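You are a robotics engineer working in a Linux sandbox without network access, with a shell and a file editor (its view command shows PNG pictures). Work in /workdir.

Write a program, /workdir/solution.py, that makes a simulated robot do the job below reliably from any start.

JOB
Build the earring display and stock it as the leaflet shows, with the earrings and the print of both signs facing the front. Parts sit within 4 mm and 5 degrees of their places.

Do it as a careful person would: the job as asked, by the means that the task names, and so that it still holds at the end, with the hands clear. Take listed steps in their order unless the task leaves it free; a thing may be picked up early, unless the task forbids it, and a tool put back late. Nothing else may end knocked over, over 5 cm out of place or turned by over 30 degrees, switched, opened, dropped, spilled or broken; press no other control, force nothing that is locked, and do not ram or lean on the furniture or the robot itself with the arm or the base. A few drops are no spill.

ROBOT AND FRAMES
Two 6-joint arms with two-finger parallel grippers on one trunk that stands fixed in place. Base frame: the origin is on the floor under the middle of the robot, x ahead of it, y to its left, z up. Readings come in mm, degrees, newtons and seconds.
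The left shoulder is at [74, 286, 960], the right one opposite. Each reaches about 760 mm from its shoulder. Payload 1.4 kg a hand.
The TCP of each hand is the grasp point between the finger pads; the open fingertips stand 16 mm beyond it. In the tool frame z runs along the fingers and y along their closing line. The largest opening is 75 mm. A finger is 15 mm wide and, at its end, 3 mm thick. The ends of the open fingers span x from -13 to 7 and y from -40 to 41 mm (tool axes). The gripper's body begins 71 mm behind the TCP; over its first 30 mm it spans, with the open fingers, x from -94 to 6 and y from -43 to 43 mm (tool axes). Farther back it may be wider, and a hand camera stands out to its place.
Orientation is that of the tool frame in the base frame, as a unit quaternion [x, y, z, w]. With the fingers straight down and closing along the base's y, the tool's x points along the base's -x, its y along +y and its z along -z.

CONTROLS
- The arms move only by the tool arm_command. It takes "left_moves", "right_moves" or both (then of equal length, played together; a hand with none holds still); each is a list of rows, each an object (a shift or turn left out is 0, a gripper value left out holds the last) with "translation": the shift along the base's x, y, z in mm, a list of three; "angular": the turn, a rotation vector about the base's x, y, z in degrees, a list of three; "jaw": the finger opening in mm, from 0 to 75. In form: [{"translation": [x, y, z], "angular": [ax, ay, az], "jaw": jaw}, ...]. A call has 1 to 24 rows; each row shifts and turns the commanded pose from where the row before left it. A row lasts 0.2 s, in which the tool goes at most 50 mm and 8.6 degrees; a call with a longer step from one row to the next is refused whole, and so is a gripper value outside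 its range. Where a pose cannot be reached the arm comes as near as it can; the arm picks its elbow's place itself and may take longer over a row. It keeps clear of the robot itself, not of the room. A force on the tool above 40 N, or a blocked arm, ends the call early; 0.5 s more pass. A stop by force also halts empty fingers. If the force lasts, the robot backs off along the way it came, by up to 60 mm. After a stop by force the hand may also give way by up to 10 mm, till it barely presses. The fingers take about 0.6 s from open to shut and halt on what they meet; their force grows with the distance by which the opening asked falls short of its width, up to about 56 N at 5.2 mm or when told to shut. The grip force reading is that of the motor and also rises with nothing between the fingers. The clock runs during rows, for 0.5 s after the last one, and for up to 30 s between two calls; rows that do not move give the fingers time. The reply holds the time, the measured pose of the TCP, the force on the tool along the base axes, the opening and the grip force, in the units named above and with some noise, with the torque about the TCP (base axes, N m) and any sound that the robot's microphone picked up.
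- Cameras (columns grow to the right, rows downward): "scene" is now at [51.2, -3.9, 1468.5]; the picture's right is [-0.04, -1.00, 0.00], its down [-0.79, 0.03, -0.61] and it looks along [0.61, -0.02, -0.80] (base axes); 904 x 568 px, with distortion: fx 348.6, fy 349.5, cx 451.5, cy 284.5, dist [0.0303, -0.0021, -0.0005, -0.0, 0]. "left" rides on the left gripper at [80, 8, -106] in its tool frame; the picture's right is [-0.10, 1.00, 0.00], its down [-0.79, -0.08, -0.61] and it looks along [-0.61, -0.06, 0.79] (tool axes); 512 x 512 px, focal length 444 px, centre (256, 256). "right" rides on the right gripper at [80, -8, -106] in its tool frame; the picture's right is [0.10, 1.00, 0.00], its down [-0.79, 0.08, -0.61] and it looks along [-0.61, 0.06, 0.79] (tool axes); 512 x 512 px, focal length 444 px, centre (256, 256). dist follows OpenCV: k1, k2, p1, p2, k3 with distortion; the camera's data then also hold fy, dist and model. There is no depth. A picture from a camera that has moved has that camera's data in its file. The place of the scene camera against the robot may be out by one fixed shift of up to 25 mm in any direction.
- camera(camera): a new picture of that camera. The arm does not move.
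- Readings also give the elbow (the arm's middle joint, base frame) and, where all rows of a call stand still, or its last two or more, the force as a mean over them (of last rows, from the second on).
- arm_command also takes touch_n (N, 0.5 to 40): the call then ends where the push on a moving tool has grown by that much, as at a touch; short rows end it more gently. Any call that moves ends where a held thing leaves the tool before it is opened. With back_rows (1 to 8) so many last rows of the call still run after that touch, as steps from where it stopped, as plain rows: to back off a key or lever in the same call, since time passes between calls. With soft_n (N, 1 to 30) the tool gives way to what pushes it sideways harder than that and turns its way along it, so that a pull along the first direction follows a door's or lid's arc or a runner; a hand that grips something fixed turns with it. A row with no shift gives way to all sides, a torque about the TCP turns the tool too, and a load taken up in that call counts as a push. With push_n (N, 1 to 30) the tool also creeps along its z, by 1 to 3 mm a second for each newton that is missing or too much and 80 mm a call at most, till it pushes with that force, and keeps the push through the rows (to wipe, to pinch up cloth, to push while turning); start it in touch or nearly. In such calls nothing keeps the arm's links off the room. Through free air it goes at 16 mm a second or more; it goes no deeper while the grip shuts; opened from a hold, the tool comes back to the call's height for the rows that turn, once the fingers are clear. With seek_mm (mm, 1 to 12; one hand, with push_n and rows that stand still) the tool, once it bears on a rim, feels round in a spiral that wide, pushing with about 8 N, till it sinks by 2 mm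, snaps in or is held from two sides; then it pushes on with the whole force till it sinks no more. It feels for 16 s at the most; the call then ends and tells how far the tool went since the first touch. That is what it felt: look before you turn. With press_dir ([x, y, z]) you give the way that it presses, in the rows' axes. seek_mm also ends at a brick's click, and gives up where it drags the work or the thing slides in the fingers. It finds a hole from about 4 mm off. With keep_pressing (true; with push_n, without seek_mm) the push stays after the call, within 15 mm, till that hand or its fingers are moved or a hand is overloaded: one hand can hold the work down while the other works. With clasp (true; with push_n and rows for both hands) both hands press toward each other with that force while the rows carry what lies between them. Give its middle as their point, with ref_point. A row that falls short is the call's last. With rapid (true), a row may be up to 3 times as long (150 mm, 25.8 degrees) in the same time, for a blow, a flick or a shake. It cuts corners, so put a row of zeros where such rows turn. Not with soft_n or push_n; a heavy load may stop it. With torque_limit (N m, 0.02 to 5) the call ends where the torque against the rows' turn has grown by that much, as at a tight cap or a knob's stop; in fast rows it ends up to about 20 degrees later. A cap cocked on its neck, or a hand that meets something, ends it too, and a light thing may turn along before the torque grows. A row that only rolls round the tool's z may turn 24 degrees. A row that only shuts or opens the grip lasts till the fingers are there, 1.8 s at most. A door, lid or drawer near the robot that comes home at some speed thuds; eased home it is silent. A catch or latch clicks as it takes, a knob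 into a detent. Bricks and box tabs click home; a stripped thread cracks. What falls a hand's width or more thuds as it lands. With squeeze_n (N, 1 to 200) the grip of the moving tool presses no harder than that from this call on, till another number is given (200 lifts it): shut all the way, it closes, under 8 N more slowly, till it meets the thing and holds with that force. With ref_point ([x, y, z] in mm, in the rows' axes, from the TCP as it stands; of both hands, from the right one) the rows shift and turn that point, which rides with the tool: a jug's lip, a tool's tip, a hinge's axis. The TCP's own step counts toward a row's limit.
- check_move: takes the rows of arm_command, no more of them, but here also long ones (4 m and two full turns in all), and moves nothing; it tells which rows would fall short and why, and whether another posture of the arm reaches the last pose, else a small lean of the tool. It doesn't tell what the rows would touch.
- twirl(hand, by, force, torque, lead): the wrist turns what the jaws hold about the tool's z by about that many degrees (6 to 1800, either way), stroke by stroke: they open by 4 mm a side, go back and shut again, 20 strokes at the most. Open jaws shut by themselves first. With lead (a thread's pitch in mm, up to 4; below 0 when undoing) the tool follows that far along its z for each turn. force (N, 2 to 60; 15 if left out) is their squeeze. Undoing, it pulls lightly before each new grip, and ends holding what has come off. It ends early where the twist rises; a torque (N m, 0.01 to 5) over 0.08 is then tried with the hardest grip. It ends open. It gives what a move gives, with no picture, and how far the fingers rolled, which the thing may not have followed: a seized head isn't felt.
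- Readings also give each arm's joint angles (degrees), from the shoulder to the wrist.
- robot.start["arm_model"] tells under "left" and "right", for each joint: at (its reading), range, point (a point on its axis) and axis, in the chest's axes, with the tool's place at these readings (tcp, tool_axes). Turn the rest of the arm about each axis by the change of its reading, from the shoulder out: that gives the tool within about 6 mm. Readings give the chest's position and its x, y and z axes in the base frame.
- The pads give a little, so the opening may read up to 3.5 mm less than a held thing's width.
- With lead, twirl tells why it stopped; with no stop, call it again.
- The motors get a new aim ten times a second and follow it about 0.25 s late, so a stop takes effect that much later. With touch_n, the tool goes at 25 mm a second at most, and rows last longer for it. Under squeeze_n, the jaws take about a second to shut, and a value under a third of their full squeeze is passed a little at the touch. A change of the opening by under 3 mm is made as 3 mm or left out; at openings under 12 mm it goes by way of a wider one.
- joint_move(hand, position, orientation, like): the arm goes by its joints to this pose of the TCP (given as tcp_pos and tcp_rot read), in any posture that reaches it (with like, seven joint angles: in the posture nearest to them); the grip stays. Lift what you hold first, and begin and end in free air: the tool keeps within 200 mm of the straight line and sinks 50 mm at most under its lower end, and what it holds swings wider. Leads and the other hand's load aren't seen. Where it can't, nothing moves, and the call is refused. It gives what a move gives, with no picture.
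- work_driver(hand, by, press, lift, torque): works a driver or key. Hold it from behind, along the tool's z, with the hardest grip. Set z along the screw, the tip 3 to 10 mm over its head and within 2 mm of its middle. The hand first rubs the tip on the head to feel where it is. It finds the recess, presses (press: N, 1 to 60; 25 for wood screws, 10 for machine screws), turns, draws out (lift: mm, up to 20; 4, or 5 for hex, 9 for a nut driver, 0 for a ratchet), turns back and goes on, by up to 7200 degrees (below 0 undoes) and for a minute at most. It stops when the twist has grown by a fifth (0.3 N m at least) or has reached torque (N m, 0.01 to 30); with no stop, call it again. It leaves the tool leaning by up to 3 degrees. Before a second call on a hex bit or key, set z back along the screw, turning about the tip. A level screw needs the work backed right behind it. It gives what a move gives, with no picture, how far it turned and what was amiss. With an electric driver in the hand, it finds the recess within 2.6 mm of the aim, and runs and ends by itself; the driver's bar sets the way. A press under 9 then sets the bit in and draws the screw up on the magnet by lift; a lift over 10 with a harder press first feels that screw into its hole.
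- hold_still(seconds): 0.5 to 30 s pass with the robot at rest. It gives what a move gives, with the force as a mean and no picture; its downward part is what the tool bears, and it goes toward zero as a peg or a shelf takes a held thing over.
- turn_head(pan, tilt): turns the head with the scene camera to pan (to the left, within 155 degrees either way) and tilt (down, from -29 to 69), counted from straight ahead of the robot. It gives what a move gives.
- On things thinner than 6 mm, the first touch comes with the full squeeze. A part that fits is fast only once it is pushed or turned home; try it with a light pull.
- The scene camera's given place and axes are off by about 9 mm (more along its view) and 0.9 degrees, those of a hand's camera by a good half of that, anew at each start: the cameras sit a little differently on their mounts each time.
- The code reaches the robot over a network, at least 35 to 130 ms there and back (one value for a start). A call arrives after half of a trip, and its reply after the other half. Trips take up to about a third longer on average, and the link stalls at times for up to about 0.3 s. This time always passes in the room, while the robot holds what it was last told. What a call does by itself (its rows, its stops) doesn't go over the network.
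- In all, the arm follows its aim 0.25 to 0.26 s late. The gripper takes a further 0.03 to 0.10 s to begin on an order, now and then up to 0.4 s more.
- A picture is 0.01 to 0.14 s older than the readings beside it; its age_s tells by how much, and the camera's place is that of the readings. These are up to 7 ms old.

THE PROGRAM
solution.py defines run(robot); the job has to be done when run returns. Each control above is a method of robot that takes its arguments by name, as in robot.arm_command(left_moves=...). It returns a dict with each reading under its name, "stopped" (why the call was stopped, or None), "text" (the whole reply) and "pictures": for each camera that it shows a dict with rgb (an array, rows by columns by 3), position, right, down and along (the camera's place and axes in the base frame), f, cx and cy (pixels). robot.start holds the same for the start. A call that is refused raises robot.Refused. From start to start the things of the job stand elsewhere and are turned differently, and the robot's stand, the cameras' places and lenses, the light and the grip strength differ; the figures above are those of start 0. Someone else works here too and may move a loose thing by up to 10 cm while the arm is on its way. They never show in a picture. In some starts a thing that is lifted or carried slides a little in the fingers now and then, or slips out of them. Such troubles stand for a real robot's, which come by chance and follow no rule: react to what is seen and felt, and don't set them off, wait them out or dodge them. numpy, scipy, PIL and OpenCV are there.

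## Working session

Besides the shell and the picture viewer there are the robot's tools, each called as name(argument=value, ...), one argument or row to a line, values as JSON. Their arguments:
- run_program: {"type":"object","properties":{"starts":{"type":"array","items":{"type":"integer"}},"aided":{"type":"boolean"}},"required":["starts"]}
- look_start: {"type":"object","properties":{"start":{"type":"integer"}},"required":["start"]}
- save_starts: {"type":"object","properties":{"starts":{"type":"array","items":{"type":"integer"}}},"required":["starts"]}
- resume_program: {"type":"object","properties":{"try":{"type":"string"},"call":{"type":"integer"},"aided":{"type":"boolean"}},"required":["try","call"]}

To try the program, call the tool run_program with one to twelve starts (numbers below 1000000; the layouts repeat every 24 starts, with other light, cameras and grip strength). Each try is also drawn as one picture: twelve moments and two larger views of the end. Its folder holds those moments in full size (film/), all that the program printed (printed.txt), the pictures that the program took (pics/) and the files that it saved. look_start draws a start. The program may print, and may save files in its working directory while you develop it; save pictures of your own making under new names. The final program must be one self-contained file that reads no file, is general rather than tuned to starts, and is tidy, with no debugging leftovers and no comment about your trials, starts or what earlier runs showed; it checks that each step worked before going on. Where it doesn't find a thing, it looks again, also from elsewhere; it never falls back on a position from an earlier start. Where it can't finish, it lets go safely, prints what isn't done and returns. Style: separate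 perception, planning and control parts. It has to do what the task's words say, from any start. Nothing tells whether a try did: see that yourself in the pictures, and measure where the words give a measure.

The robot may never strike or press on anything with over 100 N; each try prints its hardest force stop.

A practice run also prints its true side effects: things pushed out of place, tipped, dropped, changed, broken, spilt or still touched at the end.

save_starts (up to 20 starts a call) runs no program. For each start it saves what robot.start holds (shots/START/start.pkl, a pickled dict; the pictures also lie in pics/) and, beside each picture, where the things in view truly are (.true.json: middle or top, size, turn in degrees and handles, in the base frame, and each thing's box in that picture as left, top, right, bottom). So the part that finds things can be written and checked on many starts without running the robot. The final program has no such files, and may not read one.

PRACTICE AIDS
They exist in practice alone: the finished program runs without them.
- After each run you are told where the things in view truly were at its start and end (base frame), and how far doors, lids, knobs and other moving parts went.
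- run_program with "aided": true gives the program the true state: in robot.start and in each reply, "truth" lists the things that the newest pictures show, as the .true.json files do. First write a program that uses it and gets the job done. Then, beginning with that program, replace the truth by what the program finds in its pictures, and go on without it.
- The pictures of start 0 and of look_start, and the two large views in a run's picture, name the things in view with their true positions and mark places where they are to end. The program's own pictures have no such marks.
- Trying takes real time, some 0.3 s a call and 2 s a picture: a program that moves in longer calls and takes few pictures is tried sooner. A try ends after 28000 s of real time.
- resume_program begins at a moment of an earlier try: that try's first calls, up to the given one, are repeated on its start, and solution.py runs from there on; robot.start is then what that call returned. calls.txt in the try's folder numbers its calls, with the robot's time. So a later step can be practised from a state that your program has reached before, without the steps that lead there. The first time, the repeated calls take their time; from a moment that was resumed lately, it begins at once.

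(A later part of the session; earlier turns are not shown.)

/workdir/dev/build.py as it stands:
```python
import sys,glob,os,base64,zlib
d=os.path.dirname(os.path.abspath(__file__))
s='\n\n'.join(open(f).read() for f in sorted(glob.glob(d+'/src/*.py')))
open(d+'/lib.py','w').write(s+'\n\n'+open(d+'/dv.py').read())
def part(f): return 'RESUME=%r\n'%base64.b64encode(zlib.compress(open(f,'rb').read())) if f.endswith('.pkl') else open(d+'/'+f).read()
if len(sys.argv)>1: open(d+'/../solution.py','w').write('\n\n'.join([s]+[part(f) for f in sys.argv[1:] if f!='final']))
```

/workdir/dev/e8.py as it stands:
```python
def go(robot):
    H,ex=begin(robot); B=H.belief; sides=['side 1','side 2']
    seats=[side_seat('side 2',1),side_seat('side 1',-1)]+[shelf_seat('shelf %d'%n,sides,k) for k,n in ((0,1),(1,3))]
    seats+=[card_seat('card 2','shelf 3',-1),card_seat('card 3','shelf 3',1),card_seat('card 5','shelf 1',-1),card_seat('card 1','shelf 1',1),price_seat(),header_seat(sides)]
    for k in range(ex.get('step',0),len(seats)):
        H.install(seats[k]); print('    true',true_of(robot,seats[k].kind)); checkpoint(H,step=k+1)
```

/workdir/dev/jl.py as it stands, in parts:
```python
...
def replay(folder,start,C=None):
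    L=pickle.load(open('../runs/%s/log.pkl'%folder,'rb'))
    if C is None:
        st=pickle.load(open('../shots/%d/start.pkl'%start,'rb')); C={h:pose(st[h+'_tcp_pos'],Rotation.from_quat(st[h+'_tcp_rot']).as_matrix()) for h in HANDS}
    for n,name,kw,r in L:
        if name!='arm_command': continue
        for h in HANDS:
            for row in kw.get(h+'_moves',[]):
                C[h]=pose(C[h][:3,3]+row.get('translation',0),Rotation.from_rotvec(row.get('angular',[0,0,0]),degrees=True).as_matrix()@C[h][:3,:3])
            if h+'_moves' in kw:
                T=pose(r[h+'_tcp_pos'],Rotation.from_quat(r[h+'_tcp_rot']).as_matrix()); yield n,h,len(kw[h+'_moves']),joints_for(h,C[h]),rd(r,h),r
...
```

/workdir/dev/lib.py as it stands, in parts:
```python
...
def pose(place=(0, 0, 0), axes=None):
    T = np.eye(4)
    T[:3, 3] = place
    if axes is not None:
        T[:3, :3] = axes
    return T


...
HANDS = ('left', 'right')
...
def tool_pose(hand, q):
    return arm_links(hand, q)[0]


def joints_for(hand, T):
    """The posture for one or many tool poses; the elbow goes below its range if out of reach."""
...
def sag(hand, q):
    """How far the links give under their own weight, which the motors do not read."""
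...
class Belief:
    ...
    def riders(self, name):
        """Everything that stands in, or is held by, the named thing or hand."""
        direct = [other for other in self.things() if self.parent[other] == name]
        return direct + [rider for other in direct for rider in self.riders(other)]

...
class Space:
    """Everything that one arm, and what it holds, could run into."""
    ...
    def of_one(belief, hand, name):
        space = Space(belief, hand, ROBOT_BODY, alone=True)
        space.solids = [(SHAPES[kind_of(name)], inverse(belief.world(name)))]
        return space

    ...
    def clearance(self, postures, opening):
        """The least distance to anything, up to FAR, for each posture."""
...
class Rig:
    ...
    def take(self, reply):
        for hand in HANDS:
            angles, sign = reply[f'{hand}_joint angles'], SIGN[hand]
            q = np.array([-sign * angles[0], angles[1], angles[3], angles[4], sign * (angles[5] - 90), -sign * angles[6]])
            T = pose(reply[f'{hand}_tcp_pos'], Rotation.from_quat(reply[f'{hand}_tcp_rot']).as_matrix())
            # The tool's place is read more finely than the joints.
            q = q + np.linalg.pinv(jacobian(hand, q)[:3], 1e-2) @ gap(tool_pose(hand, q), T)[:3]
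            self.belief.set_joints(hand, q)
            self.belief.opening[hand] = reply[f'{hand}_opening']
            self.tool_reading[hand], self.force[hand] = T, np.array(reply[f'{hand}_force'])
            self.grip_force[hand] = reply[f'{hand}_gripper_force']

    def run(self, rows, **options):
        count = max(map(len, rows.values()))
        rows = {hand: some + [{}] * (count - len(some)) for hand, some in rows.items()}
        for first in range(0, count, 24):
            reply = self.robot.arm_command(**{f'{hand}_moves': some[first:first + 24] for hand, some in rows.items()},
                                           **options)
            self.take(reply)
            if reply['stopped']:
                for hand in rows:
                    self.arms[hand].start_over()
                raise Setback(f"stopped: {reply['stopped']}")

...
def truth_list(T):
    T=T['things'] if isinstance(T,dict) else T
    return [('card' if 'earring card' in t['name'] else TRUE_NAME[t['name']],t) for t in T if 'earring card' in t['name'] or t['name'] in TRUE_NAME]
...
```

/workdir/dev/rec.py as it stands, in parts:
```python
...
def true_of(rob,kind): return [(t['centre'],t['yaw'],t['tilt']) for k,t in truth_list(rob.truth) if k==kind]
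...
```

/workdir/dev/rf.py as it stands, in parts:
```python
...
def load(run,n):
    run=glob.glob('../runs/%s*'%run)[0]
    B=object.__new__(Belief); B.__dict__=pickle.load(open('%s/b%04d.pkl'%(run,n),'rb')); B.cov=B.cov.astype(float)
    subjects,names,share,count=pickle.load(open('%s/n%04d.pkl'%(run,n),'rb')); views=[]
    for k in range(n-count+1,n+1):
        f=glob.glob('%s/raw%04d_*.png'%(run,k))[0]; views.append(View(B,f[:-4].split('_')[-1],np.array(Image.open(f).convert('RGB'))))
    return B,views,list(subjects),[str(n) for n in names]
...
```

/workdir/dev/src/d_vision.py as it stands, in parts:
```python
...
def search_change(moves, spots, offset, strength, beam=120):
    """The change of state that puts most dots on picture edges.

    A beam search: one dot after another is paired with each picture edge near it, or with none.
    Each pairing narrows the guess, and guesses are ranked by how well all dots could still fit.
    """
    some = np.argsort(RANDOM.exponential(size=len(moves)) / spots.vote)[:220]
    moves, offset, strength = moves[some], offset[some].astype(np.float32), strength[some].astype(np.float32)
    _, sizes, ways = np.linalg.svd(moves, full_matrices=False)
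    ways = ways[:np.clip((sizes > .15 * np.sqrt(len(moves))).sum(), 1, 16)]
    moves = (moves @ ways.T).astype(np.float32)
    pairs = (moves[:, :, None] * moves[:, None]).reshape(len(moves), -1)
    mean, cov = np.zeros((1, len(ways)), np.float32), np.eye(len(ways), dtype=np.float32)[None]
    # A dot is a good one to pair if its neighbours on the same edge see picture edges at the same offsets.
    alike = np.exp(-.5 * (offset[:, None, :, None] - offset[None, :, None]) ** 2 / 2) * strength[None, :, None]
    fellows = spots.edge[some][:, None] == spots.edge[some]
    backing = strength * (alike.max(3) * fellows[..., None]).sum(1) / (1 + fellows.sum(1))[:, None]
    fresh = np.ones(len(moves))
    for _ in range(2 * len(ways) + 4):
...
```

View /tmp/s.png

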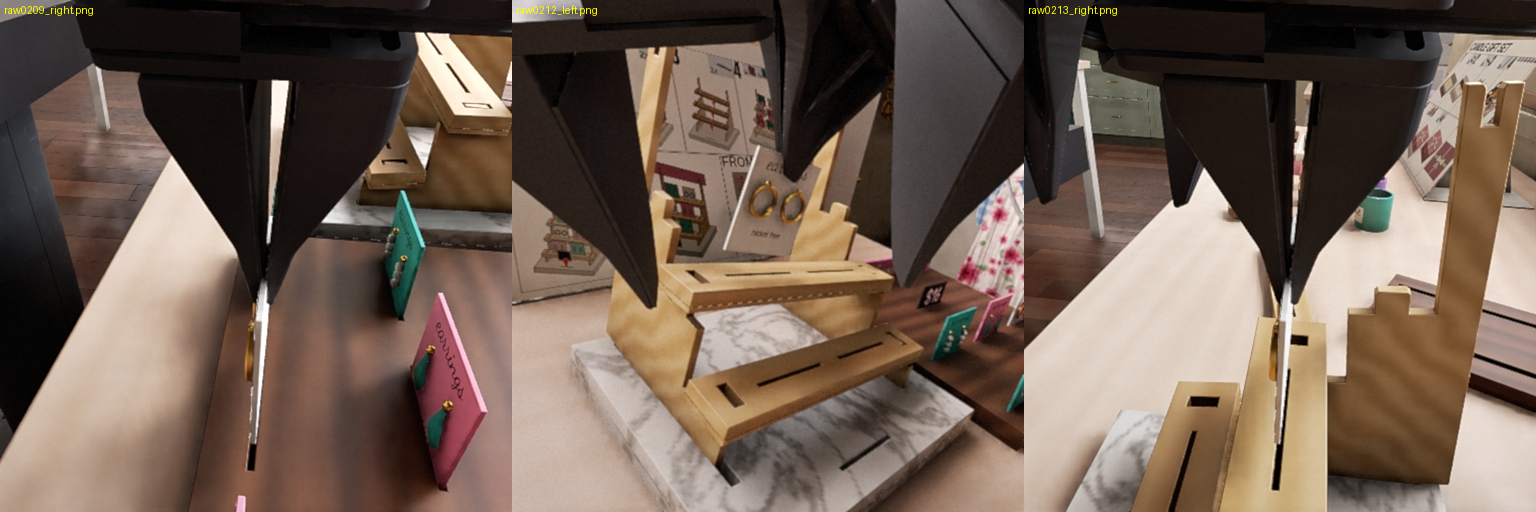

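View /workdir/runs/018_start13/film.png

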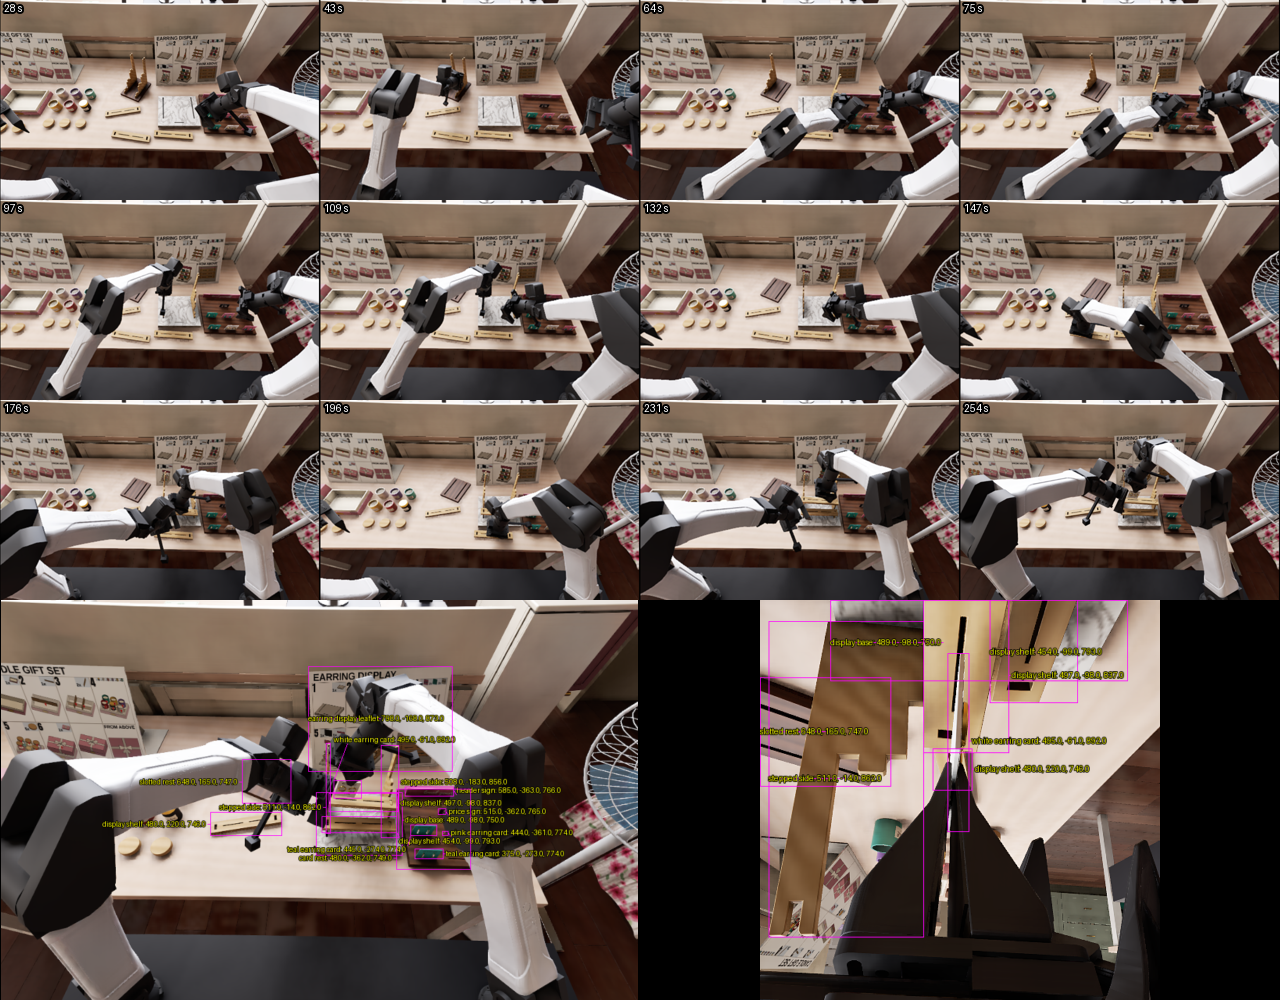

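```bash
cd /workdir/dev; cat > tl.py <<'EOF'
from lib import *
import glob
run=glob.glob('../runs/%s*'%sys.argv[1])[0]; kinds=sys.argv[2].split(','); a,b=(int(x) for x in sys.argv[3:5]) if len(sys.argv)>3 else (0,1e9)
last=None
for n,name,kw,r in pickle.load(open(run+'/log.pkl','rb')):
    if not a<=n<=b: continue
    if name=='camera' and r.get('truth') is not None: print(n,kw['camera'],[(k,t['centre'],t['yaw'],t['tilt']) for k,t in truth_list(r['truth']) if k in kinds])
    elif name=='arm_command': print(n,[(h[0],len(kw[h+'_moves']),r[h+'_tcp_pos'],r[h+'_force']) for h in HANDS if h+'_moves' in kw],r['text'][r['text'].find('sound'):][:80] if 'sound' in r['text'] else '')
EOF
python3 tl.py 018 side,shelf
```

```text
198 [('r', 1, [497.3, -145.7, 881.1], [2.6, 1.4, 0.0])] 
199 [('r', 14, [379.7, -378.2, 841.4], [4.8, -1.9, -0.8])] 
200 right [('side', [511.0, -14.0, 862.0], -89.0, 5), ('side', [508.0, -183.0, 856.0], -89.0, 0), ('shelf', [454.0, -99.0, 793.0], -89.0, 6), ('shelf', [480.0, 220.0, 746.0], -78.0, 0), ('shelf', [497.0, -98.0, 837.0], -89.0, 6)]
201 [('r', 3, [372.4, -373.4, 830.9], [2.6, -1.6, -1.1])] 
202 right [('side', [511.0, -14.0, 862.0], -89.0, 5), ('side', [508.0, -183.0, 856.0], -89.0, 0), ('shelf', [454.0, -99.0, 793.0], -89.0, 6), ('shelf', [480.0, 220.0, 746.0], -78.0, 0), ('shelf', [497.0, -98.0, 837.0], -89.0, 6)]
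203 [('r', 5, [374.3, -367.5, 809.2], [0.3, -0.9, 1.2])] 
204 [('r', 1, [373.6, -367.5, 807.6], [0.7, -0.2, 1.3])] 
205 right [('side', [511.0, -14.0, 862.0], -89.0, 5), ('side', [508.0, -183.0, 856.0], -89.0, 0), ('shelf', [454.0, -99.0, 793.0], -89.0, 6), ('shelf', [480.0, 220.0, 746.0], -78.0, 0), ('shelf', [497.0, -98.0, 837.0], -89.0, 6)]
206 [('r', 1, [373.3, -367.4, 807.5], [-0.4, -1.3, 2.8])] 
207 [('r', 1, [373.3, -367.4, 808.0], [-2.6, 0.8, -0.9])] 
208 [('r', 6, [373.0, -368.5, 838.2], [-2.9, 0.8, -2.0])] 
209 right [('side', [511.0, -14.0, 862.0], -89.0, 5), ('side', [508.0, -183.0, 856.0], -89.0, 0), ('shelf', [454.0, -99.0, 793.0], -89.0, 6), ('shelf', [480.0, 220.0, 746.0], -78.0, 0), ('shelf', [497.0, -98.0, 837.0], -89.0, 6)]
210 [('r', 20, [495.2, -68.9, 926.7], [-4.5, -1.7, 0.6])] 
211 [('l', 14, [393.2, 24.0, 925.1], [0.9, -0.1, -0.8])] 
212 left [('side', [511.0, -14.0, 862.0], -89.0, 5), ('side', [508.0, -183.0, 856.0], -89.0, 0), ('shelf', [454.0, -99.0, 793.0], -89.0, 6), ('shelf', [480.0, 220.0, 746.0], -78.0, 0), ('shelf', [497.0, -98.0, 837.0], -89.0, 6)]
213 right [('side', [511.0, -14.0, 862.0], -89.0, 5), ('side', [508.0, -183.0, 856.0], -89.0, 0), ('shelf', [454.0, -99.0, 793.0], -89.0, 6), ('shelf', [480.0, 220.0, 746.0], -78.0, 0), ('shelf', [497.0, -98.0, 837.0], -89.0, 6)]
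```

```bash
cd /workdir/dev; cat > pathchk.py <<'EOF'
from lib import *
import glob
from jl import rd
run=glob.glob('../runs/%s*'%sys.argv[1])[0]; ck=pickle.load(open(sys.argv[2],'rb')); N=int(sys.argv[3])
B=object.__new__(Belief); B.__dict__=ck['belief']; C={h:a['command'] for h,a in ck['arms'].items()}
for n,name,kw,r in pickle.load(open(run+'/log.pkl','rb')):
    if name!='arm_command': continue
    for h in HANDS:
        Q=[]
        for row in kw.get(h+'_moves',[]):
            C[h]=pose(C[h][:3,3]+row.get('translation',0),Rotation.from_rotvec(row.get('angular',[0,0,0]),degrees=True).as_matrix()@C[h][:3,:3]); Q.append(joints_for(h,C[h]))
        if n==N and Q:
            Q=np.array([B.read[h]]+Q); Q=Q+B.offset[h]+sag(h,Q)
            for k,q in enumerate(Q):
                print(k,q,tool_pose(h,q)[:3,3],{t:round(float(Space.of_one(B,h,t).clearance(q[None],r[h+'_opening'])[0]),1) for t in ['base']+B.riders('base')})
EOF
python3 pathchk.py 018 ../runs/017_start13/ck0197.pkl 199; diff <(cut -d' ' -f1-3 ../runs/017_start13/calls.txt) <(cut -d' ' -f1-3 ../runs/018_start13/calls.txt) | head
```

```text
0 [ 22.55  44.71  64.53  67.5    6.79 -68.78] [ 488.11 -145.04  879.06] {'base': 45.0, 'shelf 1': 45.0, 'shelf 3': 26.8, 'side 1': 45.0, 'side 2': 25.2}
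1 [ 23.12  42.27  62.64  70.36   7.77 -69.01] [ 484.87 -138.44  905.51] {'base': 45.0, 'shelf 1': 45.0, 'shelf 3': 45.0, 'side 1': 45.0, 'side 2': 34.9}
2 [ 23.63  39.01  61.23  74.99   7.74 -67.85] [ 471.88 -139.4   935.83] {'base': 45.0, 'shelf 1': 45.0, 'shelf 3': 45.0, 'side 1': 45.0, 'side 2': 45.0}
3 [ 23.87  37.54  60.59  77.08   7.72 -67.62] [ 465.6  -140.19  949.23] {'base': 45.0, 'shelf 1': 45.0, 'shelf 3': 45.0, 'side 1': 45.0, 'side 2': 45.0}
4 [ 23.94  37.06  60.38  77.77   7.72 -67.54] [ 463.42 -140.51  953.65] {'base': 45.0, 'shelf 1': 45.0, 'shelf 3': 45.0, 'side 1': 45.0, 'side 2': 45.0}
5 [ 21.43  36.12  64.12  75.46   8.15 -69.94] [ 467.23 -158.82  943.84] {'base': 45.0, 'shelf 1': 45.0, 'shelf 3': 45.0, 'side 1': 45.0, 'side 2': 45.0}
6 [ 16.77  33.76  70.73  72.11   9.22 -74.36] [ 468.04 -192.88  931.03] {'base': 45.0, 'shelf 1': 45.0, 'shelf 3': 45.0, 'side 1': 45.0, 'side 2': 45.0}
7 [ 12.11  31.41  77.34  68.77  10.3  -78.79] [ 464.46 -226.21  917.88] {'base': 45.0, 'shelf 1': 45.0, 'shelf 3': 45.0, 'side 1': 45.0, 'side 2': 45.0}
8 [  7.46  29.07  83.94  65.43  11.38 -83.21] [ 456.64 -258.21  904.49] {'base': 45.0, 'shelf 1': 45.0, 'shelf 3': 45.0, 'side 1': 45.0, 'side 2': 45.0}
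9 [  2.8   26.72  90.55  62.08  12.45 -87.63] [ 444.78 -288.27  890.98] {'base': 45.0, 'shelf 1': 45.0, 'shelf 3': 45.0, 'side 1': 45.0, 'side 2': 45.0}
10 [ -1.86  24.38  97.16  58.74  13.53 -92.05] [ 429.22 -315.83  877.44] {'base': 45.0, 'shelf 1': 45.0, 'shelf 3': 45.0, 'side 1': 45.0, 'side 2': 45.0}
11 [ -6.52  22.05 103.77  55.4   14.61 -96.47] [ 410.33 -340.39  864.  ] {'base': 45.0, 'shelf 1': 45.0, 'shelf 3': 45.0, 'side 1': 45.0, 'side 2': 45.0}
12 [ -11.17   19.71  110.37   52.05   15.69 -100.89] [ 388.58 -361.48  850.76] {'base': 45.0, 'shelf 1': 45.0, 'shelf 3': 45.0, 'side 1': 45.0, 'side 2': 45.0}
13 [ -13.27   18.66  113.35   50.55   16.17 -102.88] [ 378.   -369.74  844.89] {'base': 45.0, 'shelf 1': 45.0, 'shelf 3': 45.0, 'side 1': 45.0, 'side 2': 45.0}
14 [ -13.97   18.31  114.34   50.05   16.33 -103.54] [ 374.38 -372.32  842.95] {'base': 45.0, 'shelf 1': 45.0, 'shelf 3': 45.0, 'side 1': 45.0, 'side 2': 45.0}
34,197c34,213
< 34 52.0 s
< 35 57.0 s
< 36 57.1 s
< 37 57.1 s
< 38 58.6 s
< 39 58.7 s
< 40 58.8 s
< 41 60.7 s
< 42 60.8 s
```

```bash
cd /workdir/runs; paste <(sed -n '28,40p;100,104p;186,197p' 017_start13/calls.txt) <(sed -n '28,40p;100,104p;186,197p' 018_start13/calls.txt); cd ../dev; python3 tl.py 017 side,shelf 186 197; python3 -c "
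import cv2,numpy as np
a=cv2.imread('../runs/018_start13/film/10_231s.png'); import glob; b=cv2.imread(sorted(glob.glob('../runs/017_start13/film/*'))[-1]); print(a.shape,b.shape)
f=lambda i:cv2.resize(i[130:380,380:700],None,fx=2.4,fy=2.4,interpolation=cv2.INTER_CUBIC)
cv2.imwrite('/tmp/s.png',np.hstack([f(a),f(b)]))"
```

```text
28 42.7 s arm_command	28 42.7 s arm_command
29 42.8 s camera	29 42.8 s camera
30 44.4 s arm_command	30 44.4 s arm_command
31 45.1 s arm_command	31 45.1 s arm_command
32 47.1 s arm_command	32 47.1 s arm_command
33 47.2 s camera	33 47.2 s camera
34 52.0 s arm_command	34 52.1 s arm_command
35 57.0 s arm_command	35 57.1 s arm_command
36 57.1 s camera	36 57.2 s camera
37 57.1 s camera	37 57.2 s camera
38 58.6 s arm_command	38 58.8 s arm_command
39 58.7 s camera	39 58.8 s camera
40 58.8 s camera	40 58.9 s camera
100 122.2 s arm_command	100 122.6 s arm_command
101 122.2 s camera	101 122.7 s camera
102 122.3 s camera	102 122.7 s camera
103 124.9 s arm_command	103 125.3 s arm_command
104 130.4 s arm_command	104 130.8 s arm_command
186 221.9 s camera	186 222.9 s camera
187 224.9 s arm_command	187 225.9 s arm_command
188 225.0 s camera	188 225.9 s camera
189 225.1 s camera	189 226.0 s camera
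190 226.8 s arm_command	190 227.6 s arm_command
191 226.8 s camera	191 227.7 s camera
192 226.9 s camera	192 227.7 s camera
193 227.9 s arm_command	193 228.7 s arm_command
194 228.9 s arm_command	194 229.7 s arm_command
195 230.7 s arm_command	195 231.5 s arm_command
196 230.7 s camera	196 231.5 s camera
197 230.8 s camera	197 231.6 s camera
186 right [('side', [504.0, -17.0, 856.0], -89.0, 3), ('side', [507.0, -187.0, 856.0], -89.0, 3), ('shelf', [454.0, -99.0, 786.0], -89.0, 0), ('shelf', [480.0, 220.0, 746.0], -78.0, 0), ('shelf', [496.0, -101.0, 831.0], -89.0, 4)]
187 [('r', 11, [495.5, -145.3, 842.5], [1.6, 1.8, -0.1])] 
188 left [('side', [505.0, -17.0, 856.0], -89.0, 3), ('side', [507.0, -187.0, 856.0], -89.0, 3), ('shelf', [454.0, -100.0, 786.0], -89.0, 0), ('shelf', [480.0, 220.0, 746.0], -78.0, 0), ('shelf', [496.0, -102.0, 828.0], -89.0, 0)]
189 right [('side', [505.0, -17.0, 856.0], -89.0, 3), ('side', [507.0, -187.0, 856.0], -89.0, 3), ('shelf', [454.0, -100.0, 786.0], -89.0, 0), ('shelf', [480.0, 220.0, 746.0], -78.0, 0), ('shelf', [496.0, -102.0, 828.0], -89.0, 0)]
190 [('r', 4, [494.5, -142.5, 843.3], [-8.3, -2.6, -1.3])] 
191 left [('side', [505.0, -14.0, 856.0], -89.0, 1), ('side', [508.0, -184.0, 856.0], -89.0, 1), ('shelf', [454.0, -98.0, 786.0], -89.0, 0), ('shelf', [480.0, 220.0, 746.0], -78.0, 0), ('shelf', [496.0, -99.0, 830.0], -89.0, 0)]
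192 right [('side', [505.0, -14.0, 856.0], -89.0, 1), ('side', [508.0, -184.0, 856.0], -89.0, 1), ('shelf', [454.0, -98.0, 786.0], -89.0, 0), ('shelf', [480.0, 220.0, 746.0], -78.0, 0), ('shelf', [496.0, -99.0, 830.0], -89.0, 0)]
193 [('r', 1, [495.2, -143.6, 843.9], [-6.1, -2.4, -2.5])] 
194 [('r', 1, [495.8, -143.2, 844.1], [2.2, 1.0, 0.2])] 
195 [('r', 6, [496.8, -147.6, 879.0], [-1.0, 0.9, -2.9])] 
196 left [('side', [505.0, -12.0, 855.0], -89.0, 0), ('side', [508.0, -182.0, 855.0], -89.0, 0), ('shelf', [454.0, -98.0, 786.0], -89.0, 0), ('shelf', [480.0, 220.0, 746.0], -78.0, 0), ('shelf', [496.0, -98.0, 828.0], -89.0, 0)]
197 right [('side', [505.0, -12.0, 855.0], -89.0, 0), ('side', [508.0, -182.0, 855.0], -89.0, 0), ('shelf', [454.0, -98.0, 786.0], -89.0, 0), ('shelf', [480.0, 220.0, 746.0], -78.0, 0), ('shelf', [496.0, -98.0, 828.0], -89.0, 0)]
(400, 640, 3) (400, 640, 3)
```

View /tmp/s.png

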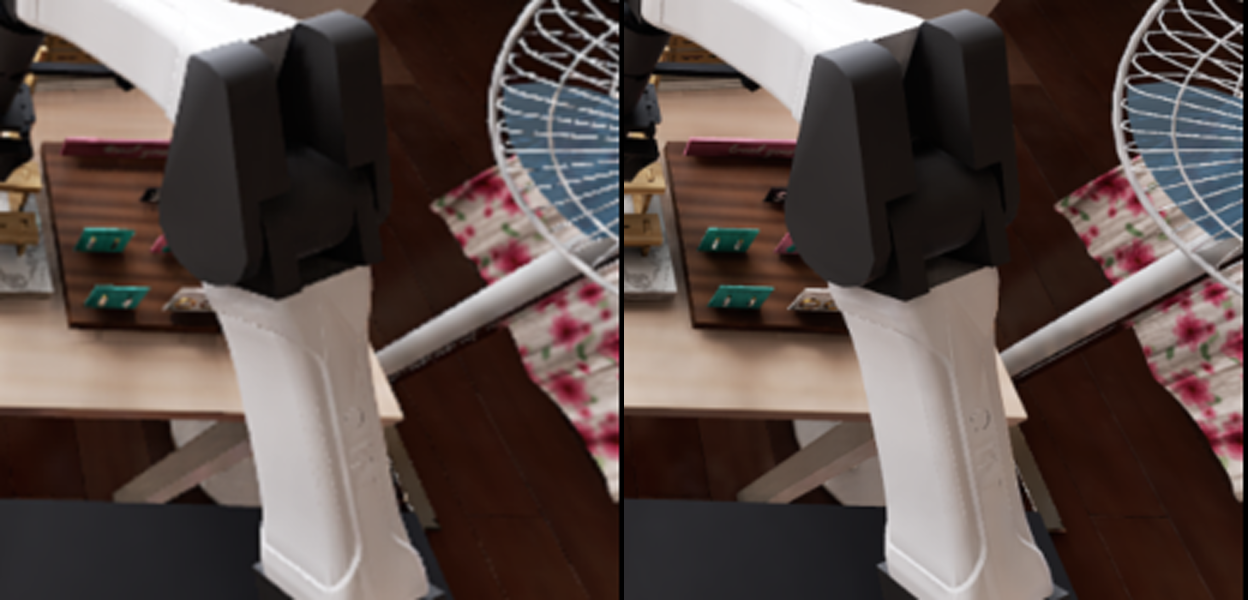

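```bash
cd /workdir/dev; python3 - <<'EOF'
p='src/d_vision.py'; s=open(p).read()
s=s.replace('''    _, sizes, ways = np.linalg.svd(moves, full_matrices=False)
    ways = ways[:np.clip((sizes > .15 * np.sqrt(len(moves))).sum(), 1, 16)]
''','''    sizes, ways = np.linalg.eigh(moves.T @ moves / len(moves))
    ways = ways.T[-np.clip((sizes > .15 ** 2).sum(), 1, 16):]
''')
open(p,'w').write(s)
EOF
cat > e9.py <<'EOF'
def go(robot):
    r=robot.camera(camera='scene'); print(true_of(robot,'side'),true_of(robot,'shelf'))
EOF
python3 build.py dv.py rec.py e9.py
```

```text
(no output)
```

resume_program(
  try="017_start13",
  call=197,
  aided=true,
)

```text
start 13: the program ran to its end; ended at 232 s after 1 calls; force stops 0; side effects: none; picture: runs/019_start13/film.png
truly, at the start (base frame, mm): display base middle [489.0, -98.0, 750.0], turned -89.0 degrees; stepped side middle [671.0, 199.0, 851.0], turned -116.0 degrees; stepped side middle [636.0, 127.0, 851.0], turned -116.0 degrees; display shelf middle [332.0, 155.0, 746.0], turned -98.0 degrees; display shelf middle [480.0, 220.0, 746.0], turned -78.0 degrees; display shelf middle [344.0, -65.0, 746.0], turned -93.0 degrees; pink earring card middle [444.0, -361.0, 774.0], turned -91.0 degrees; teal earring card middle [375.0, -273.0, 774.0], turned -91.0 degrees; white earring card middle [442.0, -448.0, 774.0], turned -91.0 degrees; pink earring card middle [372.0, -447.0, 774.0], turned -91.0 degrees; teal earring card middle [445.0, -274.0, 774.0], turned -91.0 degrees; white earring card middle [374.0, -360.0, 774.0], turned -91.0 degrees; header sign middle [585.0, -363.0, 766.0], turned -91.0 degrees; price sign middle [515.0, -362.0, 765.0], turned -91.0 degrees; card rest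 middle [480.0, -362.0, 749.0], turned -91.0 degrees
truly, at the end (base frame, mm): display base middle [489.0, -98.0, 750.0], turned -89.0 degrees; stepped side middle [511.0, -14.0, 862.0], turned -89.0 degrees; stepped side middle [508.0, -183.0, 856.0], turned -89.0 degrees; display shelf middle [454.0, -99.0, 793.0], turned -89.0 degrees; display shelf middle [480.0, 220.0, 746.0], turned -78.0 degrees; display shelf middle [497.0, -98.0, 837.0], turned -89.0 degrees; pink earring card middle [444.0, -361.0, 774.0], turned -91.0 degrees; teal earring card middle [375.0, -273.0, 774.0], turned -91.0 degrees; teal earring card middle [445.0, -274.0, 774.0], turned -91.0 degrees; white earring card middle [374.0, -360.0, 774.0], turned -91.0 degrees; header sign middle [585.0, -363.0, 766.0], turned -91.0 degrees; price sign middle [515.0, -362.0, 765.0], turned -91.0 degrees; card rest middle [480.0, -362.0, 749.0], turned -91.0 degrees; earring display leaflet middle [798.0, -168.0, 873.0], turned -86.0 degrees; slotted rest middle [648.0, 165.0, 747.0], turned -115.0 degrees
[([511.0, -14.0, 862.0], -89.0, 5), ([508.0, -183.0, 856.0], -89.0, 0)] [([454.0, -99.0, 793.0], -89.0, 6), ([480.0, 220.0, 746.0], -78.0, 0), ([497.0, -98.0, 837.0], -89.0, 6)]
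```

```bash
cd /workdir/dev; python3 build.py dv.py rec.py e8.py
```

```text
(no output)
```

run_program(
  starts=[13,37,61],
  aided=true,
)

```text
start 13: the program crashed; ended at 451 s after 373 calls; force stops 0; side effects: none; picture: runs/020_start13/film.png
truly, at the start (base frame, mm): display base middle [489.0, -98.0, 750.0], turned -89.0 degrees; stepped side middle [671.0, 199.0, 851.0], turned -116.0 degrees; stepped side middle [636.0, 127.0, 851.0], turned -116.0 degrees; display shelf middle [332.0, 155.0, 746.0], turned -98.0 degrees; display shelf middle [480.0, 220.0, 746.0], turned -78.0 degrees; display shelf middle [344.0, -65.0, 746.0], turned -93.0 degrees; pink earring card middle [444.0, -361.0, 774.0], turned -91.0 degrees; teal earring card middle [375.0, -273.0, 774.0], turned -91.0 degrees; white earring card middle [442.0, -448.0, 774.0], turned -91.0 degrees; pink earring card middle [372.0, -447.0, 774.0], turned -91.0 degrees; teal earring card middle [445.0, -274.0, 774.0], turned -91.0 degrees; white earring card middle [374.0, -360.0, 774.0], turned -91.0 degrees; header sign middle [585.0, -363.0, 766.0], turned -91.0 degrees; price sign middle [515.0, -362.0, 765.0], turned -91.0 degrees; card rest middle [480.0, -362.0, 749.0], turned -91.0 degrees
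truly, at the end (base frame, mm): display base middle [489.0, -98.0, 750.0], turned -89.0 degrees; stepped side middle [504.0, -12.0, 855.0], turned -89.0 degrees; stepped side middle [507.0, -182.0, 855.0], turned -89.0 degrees; display shelf middle [454.0, -99.0, 786.0], turned -89.0 degrees; display shelf middle [480.0, 220.0, 746.0], turned -78.0 degrees; display shelf middle [496.0, -97.0, 828.0], turned -89.0 degrees; pink earring card middle [449.0, -62.0, 813.0], turned -89.0 degrees; teal earring card middle [451.0, -136.0, 813.0], turned -89.0 degrees; white earring card middle [441.0, -448.0, 774.0], turned -91.0 degrees; pink earring card middle [492.0, -135.0, 855.0], turned -89.0 degrees; teal earring card middle [444.0, -274.0, 774.0], turned -91.0 degrees; white earring card middle [491.0, -61.0, 855.0], turned -89.0 degrees; price sign middle [409.0, -100.0, 769.0], turned -90.0 degrees; card rest middle [480.0, -362.0, 749.0], turned -91.0 degrees; slotted rest middle [652.0, 164.0, 747.0], turned -115.0 degrees; earring display leaflet middle [798.0, -168.0, 873.0], turned -86.0 degrees
,0.7] [0.1,-0.,-0.2] lean [0.1,1.]
299     DONE [2.8,0.4,1.3] [2.8,0.5,1.2] [-0.6,-0.1,-0.1]
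    true [([449.0, -62.0, 813.0], -89.0, 6), ([375.0, -273.0, 774.0], -91.0, 0), ([442.0, -448.0, 774.0], -91.0, 0), ([495.0, -136.0, 855.0], -89.0, 0), ([445.0, -274.0, 774.0], -91.0, 0), ([491.0, -61.0, 855.0], -89.0, 6)]
checkpoint 299 t=364 7
299 INSTALL card 1 right 2.02 1 [0.,0.,61.] [0.,0.,-1.]
313 closed 1.10 50.40 [-0.6,-0.9,-0.9,-0.1,-0.1,-0.1]
316 held 1.10 [-0.7,0.,-1.,1.4,-0.2,-0.1]
320     high [-5.4,1.4,36.2] [-4.4,0.8,46.6] [0.5,10.9,0.5] lean [-0.,-0.6]
323     hover [-8.5,-2.8,16.2] [-7.4,-2.5,27.4] [-0.2,11.7,-0.3] lean [0.,-0.8]
326     land [-9.1,-1.2,2.2] [-7.7,-1.4,14.5] [-0.1,12.9,0.2] lean [-0.1,-0.7]
329     sink [-7.7,-0.4,-0.7] [-6.2,-0.5,12.3] [0.2,13.6,0.1] lean [-0.1,-0.8]
332     level [-3.3,-0.5,-0.3] [-3.3,-0.5,1.3] [0.5,1.7,0.] lean [-0.2,-1.3]
337     DONE [-3.9,-0.3,1.9] [-3.9,-0.4,2.8] [1.4,0.9,0.1]
    true [([449.0, -62.0, 813.0], -89.0, 6), ([451.0, -136.0, 813.0], -89.0, 6), ([442.0, -448.0, 774.0], -91.0, 0), ([492.0, -135.0, 855.0], -89.0, 6), ([445.0, -274.0, 774.0], -91.0, 0), ([491.0, -61.0, 855.0], -89.0, 6)]
checkpoint 337 t=407 8
337 INSTALL price right 1.99 1 [0.,0.,43.] [0.,0.,-1.]
349 closed 1.10 49.80 [0.8,0.5,1.,0.1,0.1,0.5]
352 held 1.10 [0.6,-0.3,1.2,1.1,0.3,-0.5]
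356     high [-5.6,-0.1,35.9] [-4.3,0.,47.4] [-0.3,13.4,-0.1] lean [-0.3,-1.1]
359     hover [-8.,0.2,18.8] [-6.6,-0.4,30.7] [0.7,13.8,0.6] lean [-0.,-1.1]
362     land [-9.4,-0.9,7.] [-7.9,-1.2,19.4] [0.,14.2,0.3] lean [-0.1,-1.2]
365     sink [-5.5,-0.5,0.3] [-3.,-0.9,15.9] [0.1,18.1,0.4] lean [-0.1,-1.1]
368     level [-0.5,-0.8,-0.9] [-0.5,-0.6,-0.6] [-0.3,0.3,-0.2] lean [-0.2,-1.]
373     DONE [-0.1,-1.1,0.1] [-0.1,-0.8,0.4] [-1.2,0.4,-0.4]
    true [([409.0, -100.0, 769.0], -90.0, 0)]
checkpoint 373 t=451 9
Traceback (most recent call last):
  File "solution.py", line 1603, in run
    try: go(robot)
         ~~^^^^^^^
  File "solution.py", line 1612, in go
    H.install(seats[k]); print('    true',true_of(robot,seats[k].kind)); checkpoint(H,step=k+1)
    ~~~~~~~~~^^^^^^^^^^
  File "solution.py", line 1376, in install
    raise Setback(f'no grip on the {seat.name} is in reach')
<run_path>.Setback: no grip on the header is in reach

start 37: the program crashed; ended at 173 s after 140 calls; force stops 0; side effects: none; picture: runs/020_start37/film.png
truly, at the start (base frame, mm): display base middle [489.0, -98.0, 750.0], turned -89.0 degrees; stepped side middle [671.0, 199.0, 851.0], turned -116.0 degrees; stepped side middle [636.0, 127.0, 851.0], turned -116.0 degrees; display shelf middle [332.0, 155.0, 746.0], turned -98.0 degrees; display shelf middle [480.0, 220.0, 746.0], turned -78.0 degrees; display shelf middle [344.0, -65.0, 746.0], turned -93.0 degrees; pink earring card middle [444.0, -361.0, 774.0], turned -91.0 degrees; teal earring card middle [375.0, -273.0, 774.0], turned -91.0 degrees; white earring card middle [442.0, -448.0, 774.0], turned -91.0 degrees; pink earring card middle [372.0, -447.0, 774.0], turned -91.0 degrees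; teal earring card middle [445.0, -274.0, 774.0], turned -91.0 degrees; white earring card middle [374.0, -360.0, 774.0], turned -91.0 degrees; header sign middle [585.0, -363.0, 766.0], turned -91.0 degrees; price sign middle [515.0, -362.0, 765.0], turned -91.0 degrees; card rest middle [480.0, -362.0, 749.0], turned -91.0 degrees; floor fan vanes middle [437.0, -766.0, 990.0], turned to 0.0 degrees (shut 0.0, open 180.0)
truly, at the end (base frame, mm): display base middle [489.0, -98.0, 750.0], turned -89.0 degrees; stepped side middle [505.0, -12.0, 855.0], turned -89.0 degrees; stepped side middle [507.0, -182.0, 855.0], turned -89.0 degrees; display shelf middle [454.0, -98.0, 786.0], turned -89.0 degrees; display shelf middle [480.0, 220.0, 746.0], turned -78.0 degrees; display shelf middle [344.0, -65.0, 746.0], turned -93.0 degrees; pink earring card middle [444.0, -361.0, 774.0], turned -91.0 degrees; teal earring card middle [375.0, -273.0, 774.0], turned -91.0 degrees; teal earring card middle [445.0, -274.0, 774.0], turned -91.0 degrees; white earring card middle [374.0, -360.0, 774.0], turned -91.0 degrees; header sign middle [585.0, -363.0, 766.0], turned -91.0 degrees; price sign middle [515.0, -362.0, 765.0], turned -91.0 degrees; card rest middle [480.0, -362.0, 749.0], turned -91.0 degrees; earring display leaflet middle [798.0, -168.0, 873.0], turned -86.0 degrees; slotted rest middle [652.0, 164.0, 747.0], turned -115.0 degrees; candle lid middle [400.0, 435.0, 748.0], turned -90.0 degrees
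truly, parts that move: floor fan vanes turns from 0 (shut) to 180 (open) degrees: 0 at the start, 0 to 0 on the way, 0 at the end
,-0.6,-0.1] lean []
55     DONE [0.1,-0.4,-1.2] [0.1,-0.9,0.3] [0.2,-0.6,-0.2]
    true [([670.0, 199.0, 851.0], -116.0, 0), ([507.0, -182.0, 856.0], -89.0, 0)]
checkpoint 55 t=74 1
55 INSTALL side 1 left 2.60 1 [0.,15.4,70.3] [-0.,0.6,-0.8]
67 closed 5.60 49.90 [0.8,0.2,-0.5,-0.,0.4,-0.3]
70 held 5.60 [-4.3,0.3,2.4,-0.6,-6.3,-1.3]
74     high [7.5,8.3,41.2] [7.5,4.3,42.4] [-0.3,0.5,1.6] lean [-0.7]
77     hover [-6.6,3.7,17.] [-5.4,3.9,35.5] [0.2,7.4,-0.1] lean [-0.9]
80     land [-4.9,2.3,12.2] [-3.9,1.3,29.1] [0.1,6.7,0.4] lean [-0.9]
83     sweep [-12.9,-0.2,0.9] [-11.5,0.9,20.6] [0.5,7.8,-0.5] lean [-0.9]
86     sink [-8.5,0.6,0.6] [-7.1,1.2,20.8] [0.5,8.1,-0.3] lean [-0.9]
89     level [0.6,-0.3,1.1] [0.6,-0.1,0.9] [0.,-0.1,-0.1] lean [-0.9]
94     DONE [0.2,0.1,0.8] [0.2,-0.2,0.3] [0.,-0.2,0.1]
    true [([505.0, -13.0, 856.0], -89.0, 0), ([507.0, -182.0, 855.0], -89.0, 0)]
checkpoint 94 t=117 2
94 INSTALL shelf 1 right 3.86 1 [4.1,0.,18.1] [-0.3,-0.,-1.]
106 closed 35.30 49.80 [-2.4,-1.1,0.8,0.2,0.3,-0.1]
109 held 35.30 [-3.5,0.2,2.,0.1,0.4,-0.1]
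114     high [0.4,1.7,37.4] [1.5,1.3,57.8] [-3.8,6.9,0.4] lean [0.3,0.3]
117     hover [4.2,0.5,17.7] [5.4,0.3,37.] [-4.1,6.5,0.3] lean [0.2,-0.1]
120     land [4.7,-0.2,12.5] [5.9,-0.4,28.5] [-4.5,5.4,0.3] lean [0.2,0.5]
123     sweep [0.3,0.1,6.6] [1.3,-2.,21.5] [-4.6,5.,0.9] lean [0.4,0.6]
126     hover [0.3,0.4,3.1] [2.3,2.4,18.] [-4.,5.,-0.5] lean [0.2,2.9]
129     land [0.3,-0.2,4.8] [2.,2.2,12.1] [-4.2,2.5,-0.7] lean [-0.3,2.8]
132     sweep [0.8,-0.2,1.2] [0.7,-0.5,2.9] [-3.5,0.6,0.1] lean [1.9,2.1]
135     press [0.8,0.8,-1.3] [0.9,0.4,-0.3] [0.3,0.3,0.2] lean [0.3,1.3]
140     DONE [0.7,1.,-1.2] [0.9,0.4,-0.5] [-0.,0.3,0.2]
    true [([454.0, -98.0, 786.0], -89.0, 0), ([480.0, 220.0, 746.0], -78.0, 0), ([344.0, -65.0, 746.0], -93.0, 0)]
checkpoint 140 t=173 3
Traceback (most recent call last):
  File "solution.py", line 1603, in run
    try: go(robot)
         ~~^^^^^^^
  File "solution.py", line 1612, in go
    H.install(seats[k]); print('    true',true_of(robot,seats[k].kind)); checkpoint(H,step=k+1)
    ~~~~~~~~~^^^^^^^^^^
  File "solution.py", line 1376, in install
    raise Setback(f'no grip on the {seat.name} is in reach')
<run_path>.Setback: no grip on the shelf 3 is in reach

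start 61: the program crashed; ended at 186 s after 149 calls; force stops 0; side effects: none; picture: runs/020_start61/film.png
truly, at the start (base frame, mm): display base middle [489.0, -98.0, 750.0], turned -89.0 degrees; stepped side middle [671.0, 199.0, 851.0], turned -116.0 degrees; stepped side middle [636.0, 127.0, 851.0], turned -116.0 degrees; display shelf middle [332.0, 155.0, 746.0], turned -98.0 degrees; display shelf middle [480.0, 220.0, 746.0], turned -78.0 degrees; display shelf middle [344.0, -65.0, 746.0], turned -93.0 degrees; pink earring card middle [444.0, -361.0, 774.0], turned -91.0 degrees; teal earring card middle [375.0, -273.0, 774.0], turned -91.0 degrees; white earring card middle [442.0, -448.0, 774.0], turned -91.0 degrees; pink earring card middle [372.0, -447.0, 774.0], turned -91.0 degrees; teal earring card middle [445.0, -274.0, 774.0], turned -91.0 degrees; white earring card middle [374.0, -360.0, 774.0], turned -91.0 degrees; header sign middle [585.0, -363.0, 766.0], turned -91.0 degrees; price sign middle [515.0, -362.0, 765.0], turned -91.0 degrees; card rest middle [480.0, -362.0, 749.0], turned -91.0 degrees; floor fan vanes middle [437.0, -766.0, 990.0], turned to 0.0 degrees (shut 0.0, open 180.0)
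truly, at the end (base frame, mm): display base middle [489.0, -98.0, 750.0], turned -89.0 degrees; stepped side middle [505.0, -12.0, 855.0], turned -89.0 degrees; stepped side middle [507.0, -182.0, 855.0], turned -89.0 degrees; display shelf middle [454.0, -99.0, 786.0], turned -89.0 degrees; display shelf middle [480.0, 220.0, 746.0], turned -78.0 degrees; display shelf middle [344.0, -65.0, 746.0], turned -93.0 degrees; pink earring card middle [444.0, -361.0, 774.0], turned -91.0 degrees; teal earring card middle [375.0, -273.0, 774.0], turned -91.0 degrees; teal earring card middle [445.0, -274.0, 774.0], turned -91.0 degrees; white earring card middle [374.0, -360.0, 774.0], turned -91.0 degrees; header sign middle [585.0, -363.0, 766.0], turned -91.0 degrees; price sign middle [515.0, -362.0, 765.0], turned -91.0 degrees; card rest middle [480.0, -362.0, 749.0], turned -91.0 degrees; earring display leaflet middle [798.0, -168.0, 873.0], turned -86.0 degrees; slotted rest middle [649.0, 165.0, 747.0], turned -116.0 degrees
truly, parts that move: floor fan vanes turns from 0 (shut) to 180 (open) degrees: 0 at the start, 0 to 0 on the way, 0 at the end
checkpoint 58 t=79 1
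58 INSTALL side 1 left 2.54 1 [0.,15.4,70.3] [-0.,0.6,-0.8]
71 closed 5.50 49.90 [-1.8,0.9,-1.1,-0.1,-0.2,-0.3]
74 held 5.50 [-1.,0.,-2.8,-0.1,0.,-0.]
78     high [-12.7,-0.2,35.4] [-11.4,0.5,54.7] [0.3,7.7,-0.3] lean [-0.6]
81     hover [-8.5,2.9,16.4] [-7.3,3.2,35.4] [0.4,7.6,-0.2] lean [-0.4]
84     land [-7.6,-0.,13.4] [-6.6,0.4,30.8] [0.1,7.,-0.2] lean [-0.4]
87     sweep [-7.5,-0.,13.4] [-6.5,0.2,30.4] [0.,6.8,-0.1] lean [-0.4]
90     sweep [-7.,2.9,12.9] [-5.9,2.3,30.7] [0.5,7.1,0.2] lean [-0.3]
93     sweep [-14.9,-0.8,0.9] [-13.2,-0.,23.] [-0.1,8.9,-0.3] lean [-0.3]
96     sink [-7.6,-0.7,0.5] [-6.2,0.8,20.] [-0.,7.8,-0.6] lean [-0.3]
99     level [-0.1,-0.3,0.2] [-0.1,-0.,1.3] [-0.1,0.4,-0.1] lean [-0.2]
104     DONE [-0.2,-0.3,0.3] [-0.2,0.3,0.1] [-0.2,-0.1,-0.2]
    true [([505.0, -12.0, 856.0], -89.0, 0), ([507.0, -182.0, 855.0], -89.0, 0)]
checkpoint 104 t=130 2
104 INSTALL shelf 1 right 3.67 1 [4.1,0.,18.1] [-0.3,-0.,-1.]
115 closed 35.50 50.20 [0.,-0.,-0.2,-0.,0.3,-0.1]
118 held 35.50 [-0.8,-0.,0.2,0.1,0.7,-0.1]
123     high [2.8,1.1,38.9] [4.2,1.2,57.7] [-4.1,6.3,0.2] lean [-0.1,0.1]
126     hover [-0.2,2.9,19.4] [1.1,2.2,38.1] [-4.1,6.3,0.5] lean [-0.,0.1]
129     land [-0.4,1.7,12.9] [1.6,1.4,27.] [-4.,4.8,0.3] lean [0.1,2.4]
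132     sweep [-0.4,-1.,6.3] [1.5,-2.5,21.2] [-4.4,5.,0.7] lean [0.1,2.2]
135     hover [-0.1,-0.9,2.5] [1.2,0.2,15.9] [-3.9,4.5,-0.2] lean [0.1,1.3]
138     land [0.3,-0.3,4.9] [2.2,0.9,12.5] [-4.,2.6,-0.3] lean [-0.4,2.9]
141     sweep [0.9,-0.4,1.2] [0.9,-1.5,3.6] [-3.5,0.8,0.4] lean [1.5,1.5]
144     press [0.7,-0.3,0.4] [0.8,-0.2,0.4] [0.1,0.,-0.] lean [0.2,0.1]
149     DONE [0.8,-0.2,0.3] [0.9,0.6,0.] [0.3,-0.1,-0.3]
    true [([454.0, -99.0, 786.0], -89.0, 0), ([480.0, 220.0, 746.0], -78.0, 0), ([344.0, -65.0, 746.0], -93.0, 0)]
checkpoint 149 t=186 3
Traceback (most recent call last):
  File "solution.py", line 1603, in run
    try: go(robot)
         ~~^^^^^^^
  File "solution.py", line 1612, in go
    H.install(seats[k]); print('    true',true_of(robot,seats[k].kind)); checkpoint(H,step=k+1)
    ~~~~~~~~~^^^^^^^^^^
  File "solution.py", line 1376, in install
    raise Setback(f'no grip on the {seat.name} is in reach')
<run_path>.Setback: no grip on the shelf 3 is in reach
```

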